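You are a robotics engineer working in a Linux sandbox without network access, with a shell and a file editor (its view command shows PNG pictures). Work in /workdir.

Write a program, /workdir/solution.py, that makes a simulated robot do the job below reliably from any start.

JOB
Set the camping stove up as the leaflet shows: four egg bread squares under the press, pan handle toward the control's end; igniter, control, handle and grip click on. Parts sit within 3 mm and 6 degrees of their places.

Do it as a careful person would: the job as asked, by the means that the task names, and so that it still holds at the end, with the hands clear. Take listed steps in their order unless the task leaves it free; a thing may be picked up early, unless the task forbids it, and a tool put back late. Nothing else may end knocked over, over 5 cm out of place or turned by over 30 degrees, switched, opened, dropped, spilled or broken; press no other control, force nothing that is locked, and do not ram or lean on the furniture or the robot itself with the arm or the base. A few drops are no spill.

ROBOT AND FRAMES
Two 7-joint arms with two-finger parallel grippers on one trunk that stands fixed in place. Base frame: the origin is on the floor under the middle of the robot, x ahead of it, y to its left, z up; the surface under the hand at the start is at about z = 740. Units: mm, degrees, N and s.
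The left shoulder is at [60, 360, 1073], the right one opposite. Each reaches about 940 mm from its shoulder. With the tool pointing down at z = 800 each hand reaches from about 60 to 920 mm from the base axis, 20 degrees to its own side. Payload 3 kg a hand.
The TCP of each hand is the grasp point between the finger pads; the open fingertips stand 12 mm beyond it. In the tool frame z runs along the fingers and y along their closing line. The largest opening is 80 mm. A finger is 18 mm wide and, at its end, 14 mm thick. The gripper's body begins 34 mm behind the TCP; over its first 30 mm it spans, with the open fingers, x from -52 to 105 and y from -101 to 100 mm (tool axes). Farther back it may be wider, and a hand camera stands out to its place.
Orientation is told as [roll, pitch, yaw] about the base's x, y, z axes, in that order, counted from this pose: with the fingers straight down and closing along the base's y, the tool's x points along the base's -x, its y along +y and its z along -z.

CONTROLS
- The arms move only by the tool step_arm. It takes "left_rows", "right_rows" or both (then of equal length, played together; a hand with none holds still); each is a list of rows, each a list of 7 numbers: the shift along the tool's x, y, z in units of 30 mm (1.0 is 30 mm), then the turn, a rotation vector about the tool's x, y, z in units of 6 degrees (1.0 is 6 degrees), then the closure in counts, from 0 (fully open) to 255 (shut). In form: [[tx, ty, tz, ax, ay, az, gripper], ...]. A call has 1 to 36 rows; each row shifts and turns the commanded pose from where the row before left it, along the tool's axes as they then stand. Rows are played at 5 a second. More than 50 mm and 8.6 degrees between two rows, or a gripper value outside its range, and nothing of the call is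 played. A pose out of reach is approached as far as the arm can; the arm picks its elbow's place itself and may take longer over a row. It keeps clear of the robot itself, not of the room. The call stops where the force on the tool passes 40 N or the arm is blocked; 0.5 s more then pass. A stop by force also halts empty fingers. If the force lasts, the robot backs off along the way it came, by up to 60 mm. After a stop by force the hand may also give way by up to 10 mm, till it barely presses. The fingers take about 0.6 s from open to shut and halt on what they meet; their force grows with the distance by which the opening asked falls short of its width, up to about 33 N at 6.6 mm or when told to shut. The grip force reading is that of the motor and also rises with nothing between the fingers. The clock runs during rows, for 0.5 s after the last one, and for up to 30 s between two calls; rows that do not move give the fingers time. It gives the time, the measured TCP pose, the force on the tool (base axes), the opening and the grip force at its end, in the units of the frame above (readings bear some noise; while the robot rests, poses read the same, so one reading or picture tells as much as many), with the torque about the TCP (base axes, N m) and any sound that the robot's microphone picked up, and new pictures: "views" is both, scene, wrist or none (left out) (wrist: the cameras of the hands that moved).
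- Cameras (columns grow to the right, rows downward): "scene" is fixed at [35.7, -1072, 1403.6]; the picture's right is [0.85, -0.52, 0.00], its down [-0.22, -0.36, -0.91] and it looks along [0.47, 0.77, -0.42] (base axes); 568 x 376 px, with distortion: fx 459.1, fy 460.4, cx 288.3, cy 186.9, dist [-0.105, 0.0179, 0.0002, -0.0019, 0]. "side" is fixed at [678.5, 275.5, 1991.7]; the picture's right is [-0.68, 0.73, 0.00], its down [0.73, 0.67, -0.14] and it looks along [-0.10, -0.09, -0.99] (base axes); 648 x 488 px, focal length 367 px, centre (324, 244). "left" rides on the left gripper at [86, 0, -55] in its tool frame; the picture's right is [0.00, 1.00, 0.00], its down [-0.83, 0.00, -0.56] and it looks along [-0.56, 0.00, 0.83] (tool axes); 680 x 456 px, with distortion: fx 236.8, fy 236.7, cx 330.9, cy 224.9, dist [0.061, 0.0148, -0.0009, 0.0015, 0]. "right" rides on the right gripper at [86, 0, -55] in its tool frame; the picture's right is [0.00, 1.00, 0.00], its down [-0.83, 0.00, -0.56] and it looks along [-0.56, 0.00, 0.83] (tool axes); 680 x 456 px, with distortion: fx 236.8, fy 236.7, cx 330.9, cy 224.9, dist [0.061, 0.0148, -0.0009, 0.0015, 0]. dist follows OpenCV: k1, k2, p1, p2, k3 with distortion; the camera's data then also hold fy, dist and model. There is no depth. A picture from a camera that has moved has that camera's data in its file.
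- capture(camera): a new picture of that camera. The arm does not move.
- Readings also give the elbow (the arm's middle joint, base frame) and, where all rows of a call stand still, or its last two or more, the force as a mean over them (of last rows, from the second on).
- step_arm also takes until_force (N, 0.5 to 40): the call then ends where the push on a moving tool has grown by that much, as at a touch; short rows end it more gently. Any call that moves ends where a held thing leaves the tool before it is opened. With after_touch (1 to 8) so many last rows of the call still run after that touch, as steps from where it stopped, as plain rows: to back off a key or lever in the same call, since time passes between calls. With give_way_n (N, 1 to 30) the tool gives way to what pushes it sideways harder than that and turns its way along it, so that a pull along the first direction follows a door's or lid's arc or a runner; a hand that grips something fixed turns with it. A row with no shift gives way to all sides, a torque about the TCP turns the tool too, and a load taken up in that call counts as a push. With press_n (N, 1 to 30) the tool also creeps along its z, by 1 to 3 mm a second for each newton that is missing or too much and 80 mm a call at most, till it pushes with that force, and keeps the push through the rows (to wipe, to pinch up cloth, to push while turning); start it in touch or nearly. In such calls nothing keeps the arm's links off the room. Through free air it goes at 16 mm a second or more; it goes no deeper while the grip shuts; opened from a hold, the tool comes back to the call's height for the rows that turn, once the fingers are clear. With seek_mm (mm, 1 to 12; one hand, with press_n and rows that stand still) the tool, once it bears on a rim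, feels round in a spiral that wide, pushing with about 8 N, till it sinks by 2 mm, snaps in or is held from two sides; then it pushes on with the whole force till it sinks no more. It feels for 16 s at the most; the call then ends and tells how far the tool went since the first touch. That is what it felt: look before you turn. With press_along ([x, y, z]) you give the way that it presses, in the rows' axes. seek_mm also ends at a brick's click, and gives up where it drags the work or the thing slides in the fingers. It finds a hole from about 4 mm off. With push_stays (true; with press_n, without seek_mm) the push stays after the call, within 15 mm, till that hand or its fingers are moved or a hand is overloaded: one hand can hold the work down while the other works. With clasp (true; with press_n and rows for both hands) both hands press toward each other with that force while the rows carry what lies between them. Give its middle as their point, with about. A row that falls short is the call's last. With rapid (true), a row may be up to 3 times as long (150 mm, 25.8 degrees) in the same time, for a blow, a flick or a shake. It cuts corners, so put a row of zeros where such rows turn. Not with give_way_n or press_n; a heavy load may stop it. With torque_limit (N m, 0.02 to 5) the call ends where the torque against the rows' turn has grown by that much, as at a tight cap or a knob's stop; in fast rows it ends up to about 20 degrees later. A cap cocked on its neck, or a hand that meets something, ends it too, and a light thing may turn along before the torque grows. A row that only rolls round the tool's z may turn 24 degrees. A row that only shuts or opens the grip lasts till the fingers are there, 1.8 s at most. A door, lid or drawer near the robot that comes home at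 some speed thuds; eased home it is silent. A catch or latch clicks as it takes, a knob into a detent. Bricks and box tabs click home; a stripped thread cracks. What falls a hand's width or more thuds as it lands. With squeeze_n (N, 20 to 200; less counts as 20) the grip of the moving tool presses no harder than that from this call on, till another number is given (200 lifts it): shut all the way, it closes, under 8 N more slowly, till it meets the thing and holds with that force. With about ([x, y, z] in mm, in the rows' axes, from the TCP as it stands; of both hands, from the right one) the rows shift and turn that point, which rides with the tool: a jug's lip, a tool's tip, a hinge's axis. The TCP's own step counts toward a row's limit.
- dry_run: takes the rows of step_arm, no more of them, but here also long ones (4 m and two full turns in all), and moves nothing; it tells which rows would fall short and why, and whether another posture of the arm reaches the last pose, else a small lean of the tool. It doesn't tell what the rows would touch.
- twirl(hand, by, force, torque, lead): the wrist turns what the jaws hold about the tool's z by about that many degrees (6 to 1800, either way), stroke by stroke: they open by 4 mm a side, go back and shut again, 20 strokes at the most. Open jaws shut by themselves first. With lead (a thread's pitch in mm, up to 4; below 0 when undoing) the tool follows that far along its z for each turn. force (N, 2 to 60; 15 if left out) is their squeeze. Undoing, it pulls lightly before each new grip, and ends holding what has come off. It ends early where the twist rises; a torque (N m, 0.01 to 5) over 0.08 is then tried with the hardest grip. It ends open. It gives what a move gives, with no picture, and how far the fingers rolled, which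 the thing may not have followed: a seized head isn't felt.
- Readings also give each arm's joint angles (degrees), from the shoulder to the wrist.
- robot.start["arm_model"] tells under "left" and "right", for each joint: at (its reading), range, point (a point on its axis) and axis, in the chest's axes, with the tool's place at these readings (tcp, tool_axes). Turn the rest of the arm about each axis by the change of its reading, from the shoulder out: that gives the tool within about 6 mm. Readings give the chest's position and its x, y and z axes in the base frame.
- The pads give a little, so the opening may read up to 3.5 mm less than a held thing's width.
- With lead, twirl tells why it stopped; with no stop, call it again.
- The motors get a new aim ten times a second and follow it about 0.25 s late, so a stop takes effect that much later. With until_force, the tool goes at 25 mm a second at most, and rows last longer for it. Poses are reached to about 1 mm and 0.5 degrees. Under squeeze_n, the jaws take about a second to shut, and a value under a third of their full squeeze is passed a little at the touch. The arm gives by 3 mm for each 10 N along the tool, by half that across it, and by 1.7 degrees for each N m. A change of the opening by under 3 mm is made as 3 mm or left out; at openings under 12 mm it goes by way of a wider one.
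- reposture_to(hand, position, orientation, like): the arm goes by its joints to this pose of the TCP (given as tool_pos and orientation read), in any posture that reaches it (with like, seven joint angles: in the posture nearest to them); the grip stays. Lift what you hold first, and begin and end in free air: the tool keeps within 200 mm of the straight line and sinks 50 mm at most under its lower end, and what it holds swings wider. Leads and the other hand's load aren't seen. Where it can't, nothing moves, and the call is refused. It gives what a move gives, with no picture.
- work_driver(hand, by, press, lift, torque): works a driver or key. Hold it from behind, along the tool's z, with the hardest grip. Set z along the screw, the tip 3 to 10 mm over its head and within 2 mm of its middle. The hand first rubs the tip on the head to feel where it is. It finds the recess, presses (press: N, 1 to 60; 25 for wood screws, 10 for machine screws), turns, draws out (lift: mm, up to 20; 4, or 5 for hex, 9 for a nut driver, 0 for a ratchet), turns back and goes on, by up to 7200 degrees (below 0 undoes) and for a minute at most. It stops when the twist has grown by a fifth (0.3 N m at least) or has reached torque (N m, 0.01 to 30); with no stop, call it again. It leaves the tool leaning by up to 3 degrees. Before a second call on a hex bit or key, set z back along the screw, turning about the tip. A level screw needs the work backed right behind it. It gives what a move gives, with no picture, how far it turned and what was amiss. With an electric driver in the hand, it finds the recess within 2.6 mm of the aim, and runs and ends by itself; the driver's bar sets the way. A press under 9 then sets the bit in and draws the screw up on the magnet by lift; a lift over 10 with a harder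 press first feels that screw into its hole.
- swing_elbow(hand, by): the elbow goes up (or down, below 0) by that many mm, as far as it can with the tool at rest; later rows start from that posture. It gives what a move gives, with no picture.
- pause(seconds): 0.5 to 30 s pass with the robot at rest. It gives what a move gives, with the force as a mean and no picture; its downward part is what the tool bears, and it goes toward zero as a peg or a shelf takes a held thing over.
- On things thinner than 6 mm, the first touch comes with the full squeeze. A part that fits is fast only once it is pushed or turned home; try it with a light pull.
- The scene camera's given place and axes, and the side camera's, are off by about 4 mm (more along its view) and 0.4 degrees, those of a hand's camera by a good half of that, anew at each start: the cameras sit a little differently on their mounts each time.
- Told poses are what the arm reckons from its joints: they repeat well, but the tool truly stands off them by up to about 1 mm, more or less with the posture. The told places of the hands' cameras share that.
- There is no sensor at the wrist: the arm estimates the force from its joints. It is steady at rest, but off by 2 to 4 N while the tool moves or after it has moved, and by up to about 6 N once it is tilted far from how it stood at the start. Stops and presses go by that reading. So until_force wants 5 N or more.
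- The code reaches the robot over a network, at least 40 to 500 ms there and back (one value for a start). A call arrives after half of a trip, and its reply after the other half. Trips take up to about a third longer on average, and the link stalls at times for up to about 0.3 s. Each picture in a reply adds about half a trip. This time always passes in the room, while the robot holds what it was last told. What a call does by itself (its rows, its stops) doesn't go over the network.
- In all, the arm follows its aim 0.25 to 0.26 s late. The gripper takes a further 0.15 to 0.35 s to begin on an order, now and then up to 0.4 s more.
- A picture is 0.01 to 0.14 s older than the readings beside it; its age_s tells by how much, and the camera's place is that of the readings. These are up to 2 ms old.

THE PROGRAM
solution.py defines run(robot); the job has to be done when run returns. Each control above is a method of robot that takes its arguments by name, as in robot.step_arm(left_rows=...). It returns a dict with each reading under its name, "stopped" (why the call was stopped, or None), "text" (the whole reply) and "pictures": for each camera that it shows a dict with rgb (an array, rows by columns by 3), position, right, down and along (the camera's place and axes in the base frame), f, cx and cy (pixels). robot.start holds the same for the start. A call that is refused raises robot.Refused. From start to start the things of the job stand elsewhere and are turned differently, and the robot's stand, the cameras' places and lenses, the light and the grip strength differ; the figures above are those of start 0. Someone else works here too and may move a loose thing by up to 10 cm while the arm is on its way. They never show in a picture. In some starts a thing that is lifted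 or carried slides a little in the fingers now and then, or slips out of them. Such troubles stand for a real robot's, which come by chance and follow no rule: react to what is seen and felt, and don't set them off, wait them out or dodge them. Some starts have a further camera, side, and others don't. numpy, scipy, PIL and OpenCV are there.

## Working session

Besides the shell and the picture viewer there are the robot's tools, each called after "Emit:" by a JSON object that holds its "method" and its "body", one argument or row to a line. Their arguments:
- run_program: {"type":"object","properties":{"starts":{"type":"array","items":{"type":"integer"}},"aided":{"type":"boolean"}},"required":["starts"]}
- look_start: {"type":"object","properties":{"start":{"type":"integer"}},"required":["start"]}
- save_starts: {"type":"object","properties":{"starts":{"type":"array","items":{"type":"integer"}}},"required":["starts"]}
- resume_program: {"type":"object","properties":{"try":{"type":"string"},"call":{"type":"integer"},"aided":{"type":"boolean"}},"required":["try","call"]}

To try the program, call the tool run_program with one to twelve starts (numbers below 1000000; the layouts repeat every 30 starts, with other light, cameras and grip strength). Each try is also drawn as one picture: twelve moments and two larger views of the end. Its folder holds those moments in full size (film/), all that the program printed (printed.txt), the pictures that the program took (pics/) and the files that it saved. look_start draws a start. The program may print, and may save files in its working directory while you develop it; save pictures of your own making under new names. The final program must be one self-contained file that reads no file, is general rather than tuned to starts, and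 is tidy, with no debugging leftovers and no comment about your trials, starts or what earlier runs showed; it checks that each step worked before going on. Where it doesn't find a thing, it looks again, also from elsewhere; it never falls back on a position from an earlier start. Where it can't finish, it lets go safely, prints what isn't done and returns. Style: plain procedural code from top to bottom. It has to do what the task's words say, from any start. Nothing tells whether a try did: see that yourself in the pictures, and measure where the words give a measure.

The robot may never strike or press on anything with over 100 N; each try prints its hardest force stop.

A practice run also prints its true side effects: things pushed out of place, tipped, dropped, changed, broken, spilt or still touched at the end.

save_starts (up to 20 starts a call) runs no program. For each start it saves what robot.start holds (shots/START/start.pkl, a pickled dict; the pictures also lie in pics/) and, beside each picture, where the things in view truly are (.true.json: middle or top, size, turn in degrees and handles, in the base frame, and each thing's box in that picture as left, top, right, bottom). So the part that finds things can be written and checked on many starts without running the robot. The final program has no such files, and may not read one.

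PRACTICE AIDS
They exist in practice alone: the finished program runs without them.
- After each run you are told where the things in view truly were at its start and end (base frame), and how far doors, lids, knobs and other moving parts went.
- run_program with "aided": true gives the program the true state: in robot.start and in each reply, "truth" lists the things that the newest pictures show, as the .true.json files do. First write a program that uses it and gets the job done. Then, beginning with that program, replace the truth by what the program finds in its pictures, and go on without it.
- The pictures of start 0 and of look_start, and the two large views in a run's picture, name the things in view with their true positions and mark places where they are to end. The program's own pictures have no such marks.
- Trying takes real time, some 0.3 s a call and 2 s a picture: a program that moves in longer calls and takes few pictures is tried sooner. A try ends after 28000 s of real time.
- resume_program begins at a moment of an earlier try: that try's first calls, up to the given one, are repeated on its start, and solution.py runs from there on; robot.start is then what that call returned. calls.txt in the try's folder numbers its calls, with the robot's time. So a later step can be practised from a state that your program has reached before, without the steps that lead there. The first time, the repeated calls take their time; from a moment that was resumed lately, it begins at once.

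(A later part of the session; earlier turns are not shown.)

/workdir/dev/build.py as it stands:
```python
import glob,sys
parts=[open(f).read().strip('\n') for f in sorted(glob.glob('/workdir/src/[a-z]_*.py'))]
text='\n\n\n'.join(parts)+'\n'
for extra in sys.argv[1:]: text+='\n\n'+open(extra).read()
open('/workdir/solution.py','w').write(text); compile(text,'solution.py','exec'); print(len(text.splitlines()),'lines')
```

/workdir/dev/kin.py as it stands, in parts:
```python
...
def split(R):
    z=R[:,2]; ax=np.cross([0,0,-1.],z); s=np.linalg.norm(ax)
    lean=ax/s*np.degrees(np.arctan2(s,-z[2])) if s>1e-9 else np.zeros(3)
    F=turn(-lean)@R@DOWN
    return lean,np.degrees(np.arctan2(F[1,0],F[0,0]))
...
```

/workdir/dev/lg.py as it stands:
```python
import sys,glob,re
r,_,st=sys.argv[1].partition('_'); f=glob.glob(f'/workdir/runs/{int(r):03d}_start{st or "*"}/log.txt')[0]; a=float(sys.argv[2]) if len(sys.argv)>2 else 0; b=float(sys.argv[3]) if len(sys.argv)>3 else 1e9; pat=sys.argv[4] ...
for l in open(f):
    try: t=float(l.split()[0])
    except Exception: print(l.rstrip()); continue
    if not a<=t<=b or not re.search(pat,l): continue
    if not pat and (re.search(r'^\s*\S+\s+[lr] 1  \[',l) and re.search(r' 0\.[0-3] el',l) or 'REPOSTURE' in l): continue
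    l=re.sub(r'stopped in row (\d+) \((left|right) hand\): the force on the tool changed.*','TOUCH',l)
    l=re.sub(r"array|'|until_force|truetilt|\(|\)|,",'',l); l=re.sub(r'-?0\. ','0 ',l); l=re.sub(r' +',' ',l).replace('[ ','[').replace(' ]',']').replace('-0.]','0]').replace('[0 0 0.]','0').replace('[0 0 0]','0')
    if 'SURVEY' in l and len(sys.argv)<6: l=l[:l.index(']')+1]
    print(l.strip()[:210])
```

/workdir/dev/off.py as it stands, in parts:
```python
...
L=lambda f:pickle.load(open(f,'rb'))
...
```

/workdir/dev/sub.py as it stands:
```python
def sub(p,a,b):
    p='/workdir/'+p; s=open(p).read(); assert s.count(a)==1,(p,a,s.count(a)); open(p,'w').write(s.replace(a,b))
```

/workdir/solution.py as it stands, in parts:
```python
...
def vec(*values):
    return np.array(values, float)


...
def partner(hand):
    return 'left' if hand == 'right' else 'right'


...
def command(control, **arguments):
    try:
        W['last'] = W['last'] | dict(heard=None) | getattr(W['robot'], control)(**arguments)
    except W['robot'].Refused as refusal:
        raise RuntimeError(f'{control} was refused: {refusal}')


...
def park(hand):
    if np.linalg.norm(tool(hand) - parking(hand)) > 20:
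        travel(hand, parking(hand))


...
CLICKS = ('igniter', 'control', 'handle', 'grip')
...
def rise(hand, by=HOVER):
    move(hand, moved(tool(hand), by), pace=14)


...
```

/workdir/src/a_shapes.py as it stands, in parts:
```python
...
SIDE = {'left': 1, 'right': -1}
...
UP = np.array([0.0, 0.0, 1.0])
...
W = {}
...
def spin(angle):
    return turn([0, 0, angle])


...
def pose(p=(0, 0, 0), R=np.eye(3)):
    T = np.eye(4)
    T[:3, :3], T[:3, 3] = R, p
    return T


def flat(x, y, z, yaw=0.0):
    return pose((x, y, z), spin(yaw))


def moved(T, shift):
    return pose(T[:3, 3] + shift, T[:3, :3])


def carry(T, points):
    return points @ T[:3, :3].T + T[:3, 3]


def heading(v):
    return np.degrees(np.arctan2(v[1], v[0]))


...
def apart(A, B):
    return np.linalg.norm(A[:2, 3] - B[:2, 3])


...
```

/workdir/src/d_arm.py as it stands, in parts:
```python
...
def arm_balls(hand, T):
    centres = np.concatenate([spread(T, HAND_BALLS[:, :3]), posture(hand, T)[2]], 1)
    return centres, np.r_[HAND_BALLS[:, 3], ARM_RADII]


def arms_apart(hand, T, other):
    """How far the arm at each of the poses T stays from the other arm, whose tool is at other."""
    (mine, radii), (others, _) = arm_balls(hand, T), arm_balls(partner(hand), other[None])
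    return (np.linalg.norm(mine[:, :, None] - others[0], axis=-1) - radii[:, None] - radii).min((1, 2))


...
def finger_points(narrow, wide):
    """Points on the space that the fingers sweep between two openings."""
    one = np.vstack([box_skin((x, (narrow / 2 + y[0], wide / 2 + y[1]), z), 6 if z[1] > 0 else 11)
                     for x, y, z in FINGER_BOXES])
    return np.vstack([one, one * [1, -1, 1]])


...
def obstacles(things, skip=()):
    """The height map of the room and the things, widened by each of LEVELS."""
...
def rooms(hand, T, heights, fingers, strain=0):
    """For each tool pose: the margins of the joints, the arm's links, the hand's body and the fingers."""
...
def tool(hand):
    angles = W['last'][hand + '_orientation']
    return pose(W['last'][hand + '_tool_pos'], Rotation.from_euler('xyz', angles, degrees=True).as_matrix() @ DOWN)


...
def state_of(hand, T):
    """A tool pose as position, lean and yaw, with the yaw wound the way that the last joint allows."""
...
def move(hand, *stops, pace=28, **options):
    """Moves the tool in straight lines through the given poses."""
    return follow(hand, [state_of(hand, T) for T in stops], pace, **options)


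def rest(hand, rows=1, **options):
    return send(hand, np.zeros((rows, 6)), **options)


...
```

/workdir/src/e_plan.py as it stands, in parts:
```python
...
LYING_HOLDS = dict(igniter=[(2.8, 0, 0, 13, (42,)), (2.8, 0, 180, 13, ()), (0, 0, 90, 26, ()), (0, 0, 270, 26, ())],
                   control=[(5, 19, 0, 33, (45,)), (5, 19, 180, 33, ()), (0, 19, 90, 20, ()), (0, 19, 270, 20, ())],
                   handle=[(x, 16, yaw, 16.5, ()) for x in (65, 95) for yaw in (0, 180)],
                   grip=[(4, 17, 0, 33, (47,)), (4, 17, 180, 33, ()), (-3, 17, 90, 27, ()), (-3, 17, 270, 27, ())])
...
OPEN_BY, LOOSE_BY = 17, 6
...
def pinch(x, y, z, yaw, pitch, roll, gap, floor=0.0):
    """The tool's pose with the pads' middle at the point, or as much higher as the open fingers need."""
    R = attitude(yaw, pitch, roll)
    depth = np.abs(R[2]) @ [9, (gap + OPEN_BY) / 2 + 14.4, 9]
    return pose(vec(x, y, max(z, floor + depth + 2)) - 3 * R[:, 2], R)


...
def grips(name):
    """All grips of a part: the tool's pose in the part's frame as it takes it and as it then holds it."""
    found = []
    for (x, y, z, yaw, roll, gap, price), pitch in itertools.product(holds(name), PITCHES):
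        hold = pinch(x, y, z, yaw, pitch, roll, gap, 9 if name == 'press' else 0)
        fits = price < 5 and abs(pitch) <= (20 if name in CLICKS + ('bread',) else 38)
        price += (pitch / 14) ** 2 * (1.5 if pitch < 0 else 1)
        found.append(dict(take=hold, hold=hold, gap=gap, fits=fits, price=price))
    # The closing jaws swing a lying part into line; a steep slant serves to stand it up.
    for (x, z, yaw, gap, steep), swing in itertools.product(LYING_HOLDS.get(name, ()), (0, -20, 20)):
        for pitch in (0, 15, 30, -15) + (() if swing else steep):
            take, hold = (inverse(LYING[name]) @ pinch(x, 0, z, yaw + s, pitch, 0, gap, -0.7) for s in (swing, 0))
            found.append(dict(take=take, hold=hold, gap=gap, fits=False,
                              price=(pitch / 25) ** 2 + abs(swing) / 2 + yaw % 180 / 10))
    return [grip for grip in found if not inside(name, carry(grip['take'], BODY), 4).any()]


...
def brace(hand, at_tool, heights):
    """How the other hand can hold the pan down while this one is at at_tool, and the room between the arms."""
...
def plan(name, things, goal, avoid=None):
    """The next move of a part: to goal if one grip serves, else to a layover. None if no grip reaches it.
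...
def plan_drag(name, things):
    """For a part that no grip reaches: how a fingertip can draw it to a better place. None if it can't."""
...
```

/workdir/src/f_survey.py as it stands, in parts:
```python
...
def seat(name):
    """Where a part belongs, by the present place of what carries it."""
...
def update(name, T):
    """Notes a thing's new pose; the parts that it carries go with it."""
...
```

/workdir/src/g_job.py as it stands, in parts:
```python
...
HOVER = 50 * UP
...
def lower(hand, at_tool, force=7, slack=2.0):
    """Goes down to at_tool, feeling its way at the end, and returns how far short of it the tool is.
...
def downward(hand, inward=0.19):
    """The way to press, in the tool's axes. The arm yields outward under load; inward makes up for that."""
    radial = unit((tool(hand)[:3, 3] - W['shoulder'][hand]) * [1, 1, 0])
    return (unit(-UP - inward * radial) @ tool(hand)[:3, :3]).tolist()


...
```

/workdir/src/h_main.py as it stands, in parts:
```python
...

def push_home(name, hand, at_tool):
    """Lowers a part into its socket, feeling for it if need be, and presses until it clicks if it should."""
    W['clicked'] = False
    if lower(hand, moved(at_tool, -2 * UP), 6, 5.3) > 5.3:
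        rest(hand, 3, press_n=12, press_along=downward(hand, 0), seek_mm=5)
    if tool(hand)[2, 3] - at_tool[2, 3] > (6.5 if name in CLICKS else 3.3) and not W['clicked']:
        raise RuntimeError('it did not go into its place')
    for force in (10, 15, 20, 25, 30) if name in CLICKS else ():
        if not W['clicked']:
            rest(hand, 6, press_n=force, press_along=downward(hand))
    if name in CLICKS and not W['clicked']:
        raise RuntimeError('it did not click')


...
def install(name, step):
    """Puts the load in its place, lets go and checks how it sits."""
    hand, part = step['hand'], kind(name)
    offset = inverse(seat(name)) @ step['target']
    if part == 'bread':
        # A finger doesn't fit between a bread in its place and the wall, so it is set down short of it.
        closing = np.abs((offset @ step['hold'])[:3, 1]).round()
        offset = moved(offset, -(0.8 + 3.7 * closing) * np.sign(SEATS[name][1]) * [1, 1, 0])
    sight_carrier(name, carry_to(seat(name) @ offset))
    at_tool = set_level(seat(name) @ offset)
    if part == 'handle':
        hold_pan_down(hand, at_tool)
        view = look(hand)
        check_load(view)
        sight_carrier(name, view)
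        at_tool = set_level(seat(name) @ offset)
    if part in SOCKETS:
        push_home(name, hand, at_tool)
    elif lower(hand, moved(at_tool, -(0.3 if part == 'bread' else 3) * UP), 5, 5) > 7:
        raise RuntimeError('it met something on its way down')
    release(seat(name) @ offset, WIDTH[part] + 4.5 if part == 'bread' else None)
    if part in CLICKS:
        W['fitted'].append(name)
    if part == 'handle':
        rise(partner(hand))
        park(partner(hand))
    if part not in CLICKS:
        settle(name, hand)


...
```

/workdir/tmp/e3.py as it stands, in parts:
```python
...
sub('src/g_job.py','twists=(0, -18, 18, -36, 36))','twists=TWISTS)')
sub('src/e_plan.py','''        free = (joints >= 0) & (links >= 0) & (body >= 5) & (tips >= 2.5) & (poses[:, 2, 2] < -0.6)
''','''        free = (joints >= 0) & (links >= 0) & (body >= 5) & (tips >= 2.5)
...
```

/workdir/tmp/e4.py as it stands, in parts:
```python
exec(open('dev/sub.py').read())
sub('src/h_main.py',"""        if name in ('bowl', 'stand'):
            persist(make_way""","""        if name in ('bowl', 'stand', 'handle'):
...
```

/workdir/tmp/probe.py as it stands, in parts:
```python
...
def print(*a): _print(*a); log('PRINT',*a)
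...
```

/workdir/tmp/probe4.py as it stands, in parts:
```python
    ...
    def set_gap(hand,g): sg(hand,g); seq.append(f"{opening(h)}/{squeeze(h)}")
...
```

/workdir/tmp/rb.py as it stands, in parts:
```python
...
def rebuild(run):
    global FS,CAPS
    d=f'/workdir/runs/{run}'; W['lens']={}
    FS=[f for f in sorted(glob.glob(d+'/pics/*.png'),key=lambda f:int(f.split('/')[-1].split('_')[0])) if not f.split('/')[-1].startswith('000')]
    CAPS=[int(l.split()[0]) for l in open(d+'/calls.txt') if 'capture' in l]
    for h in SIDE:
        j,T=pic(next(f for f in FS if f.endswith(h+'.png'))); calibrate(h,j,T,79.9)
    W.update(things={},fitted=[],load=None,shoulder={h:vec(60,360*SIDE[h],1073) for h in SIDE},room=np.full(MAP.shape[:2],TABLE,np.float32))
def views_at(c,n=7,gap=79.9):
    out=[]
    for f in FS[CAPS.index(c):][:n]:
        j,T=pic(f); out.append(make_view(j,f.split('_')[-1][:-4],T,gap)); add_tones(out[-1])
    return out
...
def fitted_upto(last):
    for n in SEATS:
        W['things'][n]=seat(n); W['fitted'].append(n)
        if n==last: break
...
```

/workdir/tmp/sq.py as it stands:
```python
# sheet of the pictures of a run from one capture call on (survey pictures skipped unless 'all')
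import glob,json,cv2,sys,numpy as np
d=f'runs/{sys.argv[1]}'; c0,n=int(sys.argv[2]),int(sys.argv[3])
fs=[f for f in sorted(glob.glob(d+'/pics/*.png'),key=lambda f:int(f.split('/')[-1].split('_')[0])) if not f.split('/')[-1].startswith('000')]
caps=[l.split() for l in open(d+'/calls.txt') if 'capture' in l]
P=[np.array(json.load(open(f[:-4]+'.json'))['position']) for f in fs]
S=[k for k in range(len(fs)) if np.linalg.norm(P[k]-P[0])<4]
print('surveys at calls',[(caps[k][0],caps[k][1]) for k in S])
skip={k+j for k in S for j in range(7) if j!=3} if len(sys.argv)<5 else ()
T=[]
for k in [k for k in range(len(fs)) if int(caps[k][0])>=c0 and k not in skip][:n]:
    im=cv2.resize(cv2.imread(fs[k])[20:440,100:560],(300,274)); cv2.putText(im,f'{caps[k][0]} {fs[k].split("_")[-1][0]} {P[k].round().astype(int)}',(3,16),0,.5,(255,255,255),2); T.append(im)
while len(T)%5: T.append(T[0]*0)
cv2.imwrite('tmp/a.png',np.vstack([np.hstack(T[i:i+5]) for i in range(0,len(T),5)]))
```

```bash
cd /workdir; cat > tmp/dry.py <<'E'
exec(open('dev/off.py').read())
if len(sys.argv)>2: exec(open(sys.argv[2]).read())
rng=np.random.default_rng(0); t=time.time(); out=[]
for f in sorted(glob.glob('tmp/wc/*.pkl')):
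    s=int(f.split('/')[-1][:-4]); W.update(L(f)); res=''
    T0=W['things']['igniter']
    for k in range(int(sys.argv[1])):
        T=T0 if k==0 else moved(pose(T0[:3,3],spin(rng.uniform(-6,6))@T0[:3,:3]),np.r_[rng.uniform(-3,3,2),0])
        step=plan('igniter',W['things']|{'igniter':T},seat('igniter'))
        res+=('X' if step is None else str(int(step['cost']//12)))
    out.append(f'{s}:{res}')
print(' '.join(out),round(time.time()-t))
E
cat > tmp/e5.py <<'E'
exec(open('dev/sub.py').read())
sub('src/e_plan.py','''    for (x, z, yaw, gap, steep), swing in itertools.product(LYING_HOLDS.get(name, ()), (0, -20, 20)):
        for pitch in (0, 15, 30, -15) + (() if swing else steep):''','''    for (x, z, yaw, gap, steep), swing in itertools.product(LYING_HOLDS.get(name, ()), (0, -12, 12, -24, 24)):
        for pitch in (0, 5, 10, 15, 22, 30, -15) + (() if swing else steep):''')
E
python3 tmp/dry.py 2 > tmp/d0.out & sleep 3; python3 tmp/e5.py; python3 tmp/dry.py 2; wait; cat tmp/d0.out
```

```text
20:33 21:11 22:22 23:11 25:33 26:33 27:44 28:33 29:33 41:33 43:32 44:33 45:33 46:33 47:XX 48:11 49:33 50:34 53:11 54:22 55:33 56:33 57:44 58:33 59:33 60:21 61:11 62:33 63:11 64:33 65:33 66:33 67:11 68:33 69:44 70:33 71:22 72:32 137
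20:33 21:11 22:22 23:11 25:33 26:33 27:XX 28:33 29:33 41:33 43:32 44:33 45:33 46:33 47:XX 48:11 49:33 50:34 53:11 54:22 55:33 56:33 57:XX 58:33 59:33 60:21 61:11 62:33 63:11 64:33 65:33 66:33 67:11 68:33 69:44 70:44 71:22 72:32 81
```

```bash
cd /workdir; python3 - <<'E'
exec(open('dev/sub.py').read())
sub('src/e_plan.py','(0, -12, 12, -24, 24)','(0, -10, 10, -20, 20)')
E
cat > tmp/t3.py <<'E'
exec(open('dev/off.py').read())
rng=np.random.default_rng(1)
for s in (57,27,47):
    W.update(L(f'tmp/wc/{s}.pkl')); T0=W['things']['igniter']; print(s,carry(T0,12*UP),heading(T0[:3,2]),W['things']['stove'][:3,3])
    for k in range(5):
        T=T0 if k==0 else moved(pose(T0[:3,3],spin(rng.uniform(-6,6))@T0[:3,:3]),np.r_[rng.uniform(-3,3,2),0])
        st=plan('igniter',W['things']|{'igniter':T},seat('igniter'))
        print('   ',st and (st['hand'],state_of(st['hand'],st['source']@st['take']).round(),round(st['cost'])))
st=plan_drag('igniter',W['things']); print(st['hand'],st['gap'],state_of(st['hand'],st['start']),st['shift'])
print([(n,T[:2,3].round()) for n,T in W['things'].items() if apart(T,T0)<150])
heights=obstacles(W['things'],['igniter']); x,y,_=carry(T0,12*UP); a=heading(T0[:3,2])
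for hand in SIDE:
    opts=[(yaw,s,p,r,gap) for yaw,gap in ((0,13),(180,13),(90,26),(270,26)) for s in (-30,-20,-10,0,10,20,30) for p in range(-40,46,5) for r in (-10,0,10)]
    for gap in (13,26):
        o=[q for q in opts if q[4]==gap]
        P=np.array([flat(x,y,740,a)@pinch(2.8*(gap==13),0,0,yaw+s,p,r,gap,-0.7) for yaw,s,p,r,gap in o])
        R=rooms(hand,P,heights,finger_points(gap,gap+OPEN_BY),40)
        m=np.min([R[:,0]+5,R[:,1]+5,R[:,2],R[:,3]+2.5],0)
        ok=m>=5
        print(hand,gap,ok.sum(),[ (q[:4]) for q,k in zip(o,ok) if k][:14])
        for k in np.argsort(-m)[:2]: print('     ',o[k],R[k])
E
python3 tmp/t3.py
```

```text
57 [777.16 -68.5  747.  ] 27.686941443958048 [634.41 -40.01 740.  ]
    ('right', array([780., -67., 754.,  -2.,   5.,  18.]), 50)
    ('right', array([783., -69., 754.,  -2.,   5.,  18.]), 50)
    ('right', array([778., -66., 754.,  -1.,   5.,  13.]), 50)
    ('right', array([779., -66., 754.,  -1.,   5.,  12.]), 51)
    ('right', array([782., -68., 754.,  -1.,   5.,  12.]), 48)
27 [776.27 -68.71 747.  ] -151.28212235138798 [633.34 -38.94 740.  ]
    ('right', array([774., -70., 754.,  -1.,   5.,   9.]), 49)
    ('right', array([776., -71., 754.,  -1.,   5.,   7.]), 49)
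    ('right', array([772., -70., 754.,  -1.,   5.,   8.]), 49)
    ('right', array([772., -68., 754.,  -0.,   5.,   5.]), 49)
    ('right', array([774., -67., 754.,  -1.,   5.,   6.]), 49)
47 [ 878.35 -201.79  747.  ] -99.2834082054305 [590.1   72.24 740.  ]
    None
    None
    None
    None
    None
right 0 [ 901.17 -195.58  759.35    4.87  -23.5   -88.  ] [-49.49   7.09   0.  ]
[('grip', array([ 824., -245.])), ('control', array([ 803., -113.])), ('igniter', array([ 880., -190.]))]
left 13 0 []
      (180, 30, 45, -10, 13) [-102.63  -27.27   -1.     -1.  ]
      (0, 30, -40, 10, 13) [-105.12  -15.     -1.     -1.  ]
left 26 0 []
      (270, -10, 45, 10, 26) [-96.61 -10.61  -1.    -1.  ]
      (270, -20, 45, 10, 26) [-97.1  -28.89  -1.    -1.  ]
right 13 13 [(0, -10, 20, 10), (0, -10, 25, 10), (0, 0, 10, 10), (0, 0, 15, 10), (0, 0, 20, 10), (0, 0, 25, 10), (0, 0, 30, 10), (0, 10, 10, 10), (0, 10, 15, 10), (0, 10, 20, 10), (0, 10, 25, 10), (180, -30, -15, -10), (180, -30, -10, -10)]
      (0, 10, 20, 10, 13) [ 2.11 23.84  7.5   3.9 ]
      (0, -10, 20, 10, 13) [ 9.33 67.76  7.83  3.9 ]
right 26 7 [(90, 20, -30, -10), (90, 20, -25, -10), (90, 30, -25, -10), (90, 30, -20, -10), (90, 30, -15, -10), (270, 20, 25, 10), (270, 20, 30, 10)]
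      (90, 30, -20, -10, 26) [14.32 88.58  7.5   3.9 ]
      (90, 30, -25, -10, 26) [ 5.65 76.24  6.57  3.9 ]
```

```bash
cd /workdir; python3 tmp/sq.py 057_start58 0 1; python3 - <<'E'
import re
L=[l.split() for l in open('/workdir/runs/057_start58/calls.txt')]
print(' '.join(f"{l[0]}:{l[1]}{'' if l[3]=='step_arm' else l[3][:3]}" for l in L[315:385]))
E
python3 dev/lg.py 40_12 0 2000 | grep -n -B12 -A6 "passed its limit" | head -40 | cut -c1-170; grep -h -A1 "push_stays" runs/04*/log.txt | grep push_stays | awk '{print $12,$13,$14,$15,$16}' | head -30 | tr '\n' ';'
```

```text
surveys at calls [('4', '6.1'), ('187', '377.1'), ('311', '655.6')]
316:666.0 317:666.3cap 318:669.4 319:672.3 320:673.8 321:676.3 322:678.6 323:679.0cap 324:682.1 325:682.5cap 326:685.4 327:685.7cap 328:695.5 329:698.0 330:701.3 331:704.6 332:707.9 333:709.5 334:710.0cap 335:712.0 336:714.7 337:716.2rep 338:719.1 339:720.8 340:723.6 341:725.0 342:727.3 343:729.2 344:730.6 345:732.5 346:735.3 347:738.0 348:739.7rep 349:740.1cap 350:744.4 351:747.5 352:748.7swi 353:750.1 354:753.0 355:756.1 356:759.0 357:759.3cap 358:761.2 359:763.7 360:764.8 361:766.2 362:767.3 363:769.3 364:769.6cap 365:773.2 366:776.0 367:778.7 368:779.1cap 369:781.1 370:783.7 371:785.0 372:786.9 373:787.3cap 374:789.1 375:790.4 376:792.2 377:794.6 378:796.7 379:798.9 380:799.3cap 381:800.7 382:803.2 383:805.5 384:807.2 385:809.9
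241-965.3 fit handle v [87] s=0.51 d [0 -1.9 -0.8] [1.8 0 0.3] | err [-0.5 -0.1] z 0.1 yaw 0.3 0
242-965.3 fit pan v [87] s=0.61 d [1.2 0.2 0] [0 0 -0.4] | err [1. 0.7] z 0.3 yaw -0.4 0
243-967.5 l 1 [400.1 370.5 1150.3] F [0.8 0.1 -1.3] gap 0.0 26.3 el11
244-980.0 l 9 {: 6} [590.4 29.1 866.0] F [2.5 -0.4 0.3] gap 0.0 26.4 el23 TOUCH
245-982.0 l 6 {press_n: 20 push_stays: True} [590.3 29.1 865.9] F [-0.4 -0.4 19.9] gap 0.0 26.7 el24
246-982.0 load handle prior | err [-0.2 1.7] z 0.1 yaw 0.0 0 gap 22.8
247-982.0 fit handle v [88] s=0.52 d [0 -1.3 -0.3] [0.4 0.3 0.2] | err [0 0.4] z -0.2 yaw 0.3 0
248-982.0 fit handle v [88] s=0.46 d [-0.1 -2.2 -0.9] [1.2 0.4 0.3] | err [-0.1 -0.5] z -0.8 yaw 0.3 0
249-982.0 fit pan v [88] s=0.61 d [0 -0.4 0] 0 | err [0.9 0.3] z 0.3 yaw -0.4 0
250-986.6 r 9 {: 6} [634.9 -110.0 886.6] F [-1.5 0.2 1.1] gap 22.8 33.7 el1
251-988.6 r 6 {press_n: 10} [634.5 -110.3 886.4] F [-0.9 1.6 10.0] gap 22.6 34.0 el0
252-990.6 r 6 {press_n: 15} [634.4 -110.1 885.4] F [-2.7 1.5 14.7] gap 22.6 34.4 el1 snap
253:995.5 l 5 [590.5 29.6 866.0] F [1.0 0.4 1.3] gap 10.0 0.2 el24 stopped in row 2 left hand: the force on the tool passed its limit at 40 N the readings are from after 
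254:995.5 PRINT handle: the left arm was stopped: stopped in row 2 left hand: the force on the tool passed its limit at 40 N the readings are from after the stop; the com
255-1047.7 SURVEY missing []
256-1047.7 PLAN bread 1 left final c8.3 take [558.4 -220.7 758.5 5.5 -8.3 33.4] put [608.1 27.2 870.4 0 10 -180.2]
257-1047.7 PLAN bread 2 left final c8.7 take [795.6 71.5 758.5 1.5 -9.9 -171.1] put [608.1 27.2 870.4 0 10 -0.2]
258-1047.7 PLAN bread 3 right final c4.0 take [788.4 -107.4 758.5 -0.4 -5. 175.9] put [596.8 27.2 870.4 0 5. -0.2]
259-1047.7 PLAN bread 4 right final c8.2 take [798.2 -6.8 758.5 -0.6 -10 176.4] put [608.1 27.2 870.4 0 10 -0.2]
260-1047.7 PLAN bread 1 right final c4.0 take [788.4 -107.4 758.5 -0.4 -5. 175.9] put [596.8 27.2 870.4 0 5. -0.2]
[-0.4, -0.4, 19.9] gap 0.0;[-1.9, 1.0, 21.4] gap 0.0;[-3.4, -0.8, 21.2] gap 0.0;[2.1, -1.5, 20.3] gap 0.0;[-1.8, 1.6, 21.3] gap 0.0;[-5.6, 0.4, 22.5] gap 0.0;[-3.6, 0.9, 21.8] gap 0.0;[-3.3, 3.0, 20.7] gap 0.0;[-3.3, -3.2, 21.1] gap 0.0;[0.0, 0.5, 20.2] gap 0.0;[1.5, -5.4, 20.5] gap 0.0;[-4.8, 0.2, 20.3] gap 0.0;[-8.1, 1.5, 21.4] gap 0.0;[0.1, -3.1, 19.3] gap 0.0;[-4.1, -0.3, 21.0] gap 0.0;[-6.5, 2.0, 21.3] gap 0.0;[-1.7, -1.6, 20.7] gap 0.0;[-6.8, -0.4, 21.5] gap 0.0;
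```

```bash
cd /workdir; python3 - <<'E'
L=[l.split() for l in open('/workdir/runs/057_start58/calls.txt')]
print(' '.join(f"{l[0]}:{l[1]}{'' if l[3]=='step_arm' else l[3][:3]}" for l in L[275:312]))
E
cat > tmp/t4.py <<'E'
exec(open('tmp/rb.py').read())
rebuild('057_start58'); W.update(L('tmp/wc/58.pkl')); fitted_upto('pan')
c=max(c for c in CAPS if c<311); v=views_at(c,1,22.6)[0]; print(c,v['hand'],state_of(v['hand'],v['tool']))
at=moved(v['tool'],-HOVER); W['things'].pop('handle')
spot,room=brace(v['hand'],at,obstacles(W['things'])); print(state_of('left',spot),room)
print([round(float(arms_apart('left',spot[None],moved(at,u*UP))[0])) for u in range(-50,61,10)])
(a,r),(b,_)=arm_balls('left',spot[None]),arm_balls('right',moved(at,40*UP)[None])
D=np.linalg.norm(a[0][:,None]-b[0],axis=-1)-r[:,None]-r
for k in np.argsort(D.ravel())[:5]: i,j=np.unravel_index(k,D.shape); print(i,j,D[i,j].round(),a[0,i],b[0,j])
E
python3 tmp/t4.py
```

```text
276:583.3cap 277:586.8 278:589.7 279:591.0swi 280:591.4cap 281:593.5 282:596.5 283:597.7swi 284:599.2rep 285:602.1 286:605.0 287:606.7 288:609.2 289:611.1 290:613.1 291:613.5cap 292:615.5 293:619.3 294:621.4 295:623.5 296:625.3 297:627.2 298:628.3 299:629.8 300:631.7 301:634.0 302:635.8 303:638.5 304:640.2rep 305:642.8 306:645.3 307:647.2 308:650.6 309:653.7 310:655.2rep 311:655.6cap 312:658.8
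291 right [585.01 -13.67 935.98  -0.28  -0.22  89.93]
[ 603.66  125.25  866.25  -17.36    9.93 -119.77] 31.60502422102789
[34, 32, 31, 31, 31, 32, 32, 32, 31, 31, 32, 32]
14 11 31.0 [ 554.74  130.22 1093.7 ] [ 584.35  -12.81 1100.97]
14 10 35.0 [ 554.74  130.22 1093.7 ] [ 584.51  -13.01 1060.97]
14 15 36.0 [ 554.74  130.22 1093.7 ] [ 477.73  -11.76 1132.47]
14 13 42.0 [ 554.74  130.22 1093.7 ] [ 584.16  -12.56 1152.87]
5 5 57.0 [598.32 115.93 936.14] [584.82  20.63 987.81]
```

```bash
cd /workdir; cat > tmp/probe5.py <<'E'
def run(robot):
    W.clear(); W.update(robot=robot,last=dict(robot.start),closure=dict(left=255,right=150),clicked=False,load=None)
    W['shoulder']={h:vec(60,360*SIDE[h],1073) for h in SIDE}
    def say(k):
        r=W['last']; print(k,r['t'],*[(r[h+'_tool_pos'],r[h+'_force'],r[h+'_finger_gap']) for h in SIDE],r['left_elbow'],r.get('stopped'))
    say('start'); command('pause',seconds=0.5); say('pause')
    try: rise('left')
    except RuntimeError as e: pass
    say('rise'); print(W['last']['text'][:900])
E
python3 dev/build.py tmp/probe5.py
```

```text
2082 lines
```

Emit:
{"method": "resume_program", "body": {
  "try": "057_start58",
  "call": 297
}}

```text
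start 58: the program ran to its end; ended at 629 s after 2 calls; force stops 1, the hardest at 40 N; side effects: camp pan is still touched; picture: runs/058_start58/film.png
truly, at the start (base frame, mm): camping stove middle [593.0, 57.0, 778.0], turned -90.0 degrees; drip bowl middle [620.0, 501.0, 747.0], turned -129.0 degrees; burner base middle [525.0, -161.0, 751.0], turned -47.0 degrees; flame ring middle [637.0, -187.0, 745.0], turned 30.0 degrees; flame cover middle [754.0, -189.0, 747.0], turned -92.0 degrees; pot stand middle [871.0, 520.0, 763.0], turned 107.0 degrees; griddle pan middle [623.0, 285.0, 756.0], turned 3.0 degrees; egg bread square middle [767.0, 166.0, 749.0], turned -93.0 degrees; egg bread square middle [763.0, 91.0, 749.0], turned -93.0 degrees; egg bread square middle [728.0, -267.0, 749.0], turned -14.0 degrees; egg bread square middle [778.0, -60.0, 749.0], turned -99.0 degrees; bread press middle [875.0, 294.0, 757.0], turned -91.0 degrees; igniter middle [744.0, 3.0, 747.0], turned -105.0 degrees; gas control middle [847.0, -282.0, 750.0], turned 47.0 degrees; griddle handle middle [650.0, -110.0, 748.0], turned 166.0 degrees; press grip middle [788.0, -124.0, 753.0], turned -79.0 degrees
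truly, at the end (base frame, mm): camping stove middle [593.0, 57.0, 778.0], turned -90.0 degrees; drip bowl middle [587.0, 86.0, 805.0], turned -115.0 degrees; burner base middle [586.0, 88.0, 813.0], turned -47.0 degrees; flame ring middle [586.0, 87.0, 825.0], turned 15.0 degrees; flame cover middle [587.0, 87.0, 833.0], turned -92.0 degrees; pot stand middle [587.0, 85.0, 824.0], turned -177.0 degrees; griddle pan middle [587.0, 71.0, 864.0], turned -90.0 degrees; egg bread square middle [767.0, 166.0, 749.0], turned -93.0 degrees; egg bread square middle [763.0, 91.0, 749.0], turned -93.0 degrees; egg bread square middle [728.0, -267.0, 749.0], turned -14.0 degrees; egg bread square middle [778.0, -60.0, 749.0], turned -99.0 degrees; bread press middle [875.0, 294.0, 757.0], turned -91.0 degrees; igniter middle [546.0, 87.0, 814.0], turned 81.0 degrees; gas control middle [532.0, -31.0, 809.0], turned -91.0 degrees; griddle handle middle [588.0, -64.0, 878.0], turned -89.0 degrees; press grip middle [788.0, -124.0, 753.0], turned -79.0 degrees
start 627.2 ([606.5, 126.5, 866.6], [-3.6, 1.5, 20.9], 0.0) ([586.9, -14.1, 926.2], [3.6, -1.1, -0.5], 32.8) [262.8, 289.1, 1318.9] None
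pause 628.4 ([606.5, 126.5, 866.6], [-3.5, 1.5, 20.6], 0.0) ([586.8, -14.0, 926.0], [3.6, -1.2, -0.5], 32.8) [262.8, 289.1, 1318.9] None
rise 629.3 ([607.0, 126.7, 866.8], [-1.6, 2.3, 0.9], 0.0) ([587.5, -13.9, 926.0], [2.6, -1.6, 0.8], 32.8) [262.8, 289.1, 1318.9] stopped in row 1 (left hand): the force on the tool passed its limit at 40 N (the readings are from after the stop); the commanded pose is now the measured one
t: 629.3
left_tool_pos: [607.0, 126.7, 866.8]
left_orientation: [0.1, -19.9, -119.7]
left_force: [-1.6, 2.3, 0.9]
left_wrist_torque: [-0.29, -0.04, 0.22]
left_finger_gap: 0.0
left_grasp_force: 0.1
left_joint angles: [19.3, 26.5, -0.2, 113.8, 27.4, 46.9, -120.8]
left_elbow: [262.8, 289.1, 1318.9]
right_tool_pos: [587.5, -13.9, 926.0]
right_orientation: [0.0, -0.2, 90.5]
right_force: [2.6, -1.6, 0.8]
right_wrist_torque: [0.16, 0.2, 0.05]
right_finger_gap: 32.8
right_grasp_force: 0.1
right_joint angles: [12.4, 25.5, 22.6, 108.2, -12.5, 48.6, -49.2]
right_elbow: [252.9, -285.1, 1325.2]
left joints allow a turn about the tool's z of: [140.0, -250.0]
chest position: [0.0, 0.0, 1073.1]
chest axes: [[1.0, 0.0, 0.0], [0.0, 1.0, 0.0], [0.0, 0.0, 1.0]]
stops so far: 1, the hardest at 40 N
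stopped in row 1 (left hand): the force on the tool passed its limit at 40 N (the readings are from after the s
```

```bash
cd /workdir; cat > tmp/probe5.py <<'E'
def run(robot):
    W.clear(); W.update(robot=robot,last=dict(robot.start),closure=dict(left=255,right=150),clicked=False,load=None)
    W['shoulder']={h:vec(60,360*SIDE[h],1073) for h in SIDE}
    def say(k):
        r=W['last']; print(k,r['left_tool_pos'],r['left_force'],str(r.get('stopped'))[:75])
    spot=tool('left')
    for variant in ('ease','plain','zero','ease','plain','slow','ease'):
        try:
            if variant=='ease': rest('left',4,press_n=2,press_along=downward('left')); say('  eased')
            if variant=='zero': rest('left',2); say('  zero')
            if variant=='slow': move('left',moved(tool('left'),8*UP),pace=2); say('  slow')
            rise('left')
        except RuntimeError as e: pass
        say(variant)
        if W['last']['stopped']: rise('left')
        set_gap('left',0); lower('left',moved(spot,3*UP),6); move('left',moved(spot,-1.5*UP),pace=1.2,until_force=6)
        rest('left',6,press_n=20,press_along=downward('left'),push_stays=True); rest('right',10); say('pressed')
E
python3 dev/build.py tmp/probe5.py
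```

```text
2090 lines
```

Emit:
{"method": "resume_program", "body": {
  "try": "057_start58",
  "call": 297
}}

```text
start 58: the program ran to its end; ended at 725 s after 55 calls; force stops 1, the hardest at 40 N; side effects: camp pan is still touched; picture: runs/059_start58/film.png
truly, at the start (base frame, mm): camping stove middle [593.0, 57.0, 778.0], turned -90.0 degrees; drip bowl middle [620.0, 501.0, 747.0], turned -129.0 degrees; burner base middle [525.0, -161.0, 751.0], turned -47.0 degrees; flame ring middle [637.0, -187.0, 745.0], turned 30.0 degrees; flame cover middle [754.0, -189.0, 747.0], turned -92.0 degrees; pot stand middle [871.0, 520.0, 763.0], turned 107.0 degrees; griddle pan middle [623.0, 285.0, 756.0], turned 3.0 degrees; egg bread square middle [767.0, 166.0, 749.0], turned -93.0 degrees; egg bread square middle [763.0, 91.0, 749.0], turned -93.0 degrees; egg bread square middle [728.0, -267.0, 749.0], turned -14.0 degrees; egg bread square middle [778.0, -60.0, 749.0], turned -99.0 degrees; bread press middle [875.0, 294.0, 757.0], turned -91.0 degrees; igniter middle [744.0, 3.0, 747.0], turned -105.0 degrees; gas control middle [847.0, -282.0, 750.0], turned 47.0 degrees; griddle handle middle [650.0, -110.0, 748.0], turned 166.0 degrees; press grip middle [788.0, -124.0, 753.0], turned -79.0 degrees
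truly, at the end (base frame, mm): camping stove middle [593.0, 57.0, 778.0], turned -90.0 degrees; drip bowl middle [587.0, 86.0, 805.0], turned -115.0 degrees; burner base middle [586.0, 88.0, 813.0], turned -47.0 degrees; flame ring middle [586.0, 87.0, 825.0], turned 15.0 degrees; pot stand middle [587.0, 85.0, 824.0], turned -177.0 degrees; griddle pan middle [587.0, 71.0, 864.0], turned -90.0 degrees; egg bread square middle [767.0, 166.0, 749.0], turned -93.0 degrees; egg bread square middle [763.0, 91.0, 749.0], turned -93.0 degrees; egg bread square middle [728.0, -267.0, 749.0], turned -14.0 degrees; egg bread square middle [778.0, -60.0, 749.0], turned -99.0 degrees; bread press middle [875.0, 294.0, 757.0], turned -91.0 degrees; igniter middle [546.0, 87.0, 814.0], turned 81.0 degrees; gas control middle [532.0, -31.0, 809.0], turned -91.0 degrees; griddle handle middle [588.0, -64.0, 878.0], turned -89.0 degrees; press grip middle [788.0, -124.0, 753.0], turned -79.0 degrees; camping stove leaflet middle [948.0, -16.0, 873.0], turned -91.0 degrees
  eased [606.3, 126.8, 866.8] [0.3, 2.6, 2.3] None
ease [605.6, 127.1, 914.8] [0.2, 1.7, -2.6] None
pressed [606.9, 127.0, 866.4] [-2.2, 1.8, 20.1] None
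plain [605.0, 126.9, 906.5] [0.2, 1.9, -1.4] None
pressed [606.9, 126.9, 866.7] [-0.7, 2.9, 20.8] None
  zero [606.9, 126.9, 866.7] [-0.8, 2.8, 20.9] None
zero [605.0, 127.5, 906.3] [-0.5, 2.4, -0.2] None
pressed [606.4, 125.7, 866.8] [-3.8, 1.1, 20.9] None
  eased [606.2, 126.1, 867.0] [-1.9, 0.4, 2.0] None
ease [605.6, 126.1, 915.0] [-0.9, 0.3, -2.3] None
pressed [606.7, 126.8, 866.6] [-2.3, 1.8, 19.9] None
plain [606.0, 127.0, 866.6] [-2.3, 1.9, 2.6] stopped in row 2 (left hand): the force on the tool passed its limit at 40 
pressed [607.3, 126.7, 866.3] [-0.2, 1.8, 20.2] None
  slow [606.1, 127.5, 866.7] [2.0, 0.4, 4.0] None
slow [604.8, 127.5, 914.6] [-0.8, 1.4, -2.6] None
pressed [606.9, 126.9, 866.4] [-4.0, 1.7, 21.2] None
  eased [606.9, 126.9, 866.5] [-0.9, 2.5, 1.7] None
ease [606.2, 126.9, 915.6] [-1.4, 0.9, -1.3] None
pressed [606.6, 126.4, 866.6] [-4.9, 0.8, 21.2] None
```

```bash
cd /workdir; python3 - <<'E'
exec(open('dev/sub.py').read())
sub('src/h_main.py','''def push_home(name, hand, at_tool):''','''def let_pan_go(hand):
    """Takes the hand off the pan. The arm jerks if it is moved while it still pushes, so it eases off first."""
    rest(hand, 4, press_n=2, press_along=downward(hand))
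    rise(hand)
    park(hand)


def push_home(name, hand, at_tool):''')
sub('src/h_main.py','''        rise(partner(hand))
        park(partner(hand))
    if part not in CLICKS:''','''        let_pan_go(partner(hand))
    if part not in CLICKS:''')
E
python3 dev/build.py; cp solution.py keep/solution060.py; rm -rf keep/src060; cp -r src keep/src060; awk 'length>120' solution.py | wc -l; python3 -m pyflakes solution.py 2>/dev/null; tail -3 solution.py
```

```text
2077 lines
0
    persist(withdraw, 'withdrawing', 3)
    left = [name for name in SEATS if name not in W['fitted'] or not sits_within(name, 3, 6)]
    print('Not done: ' + ', '.join(left) if left else 'The stove is set up.')
```

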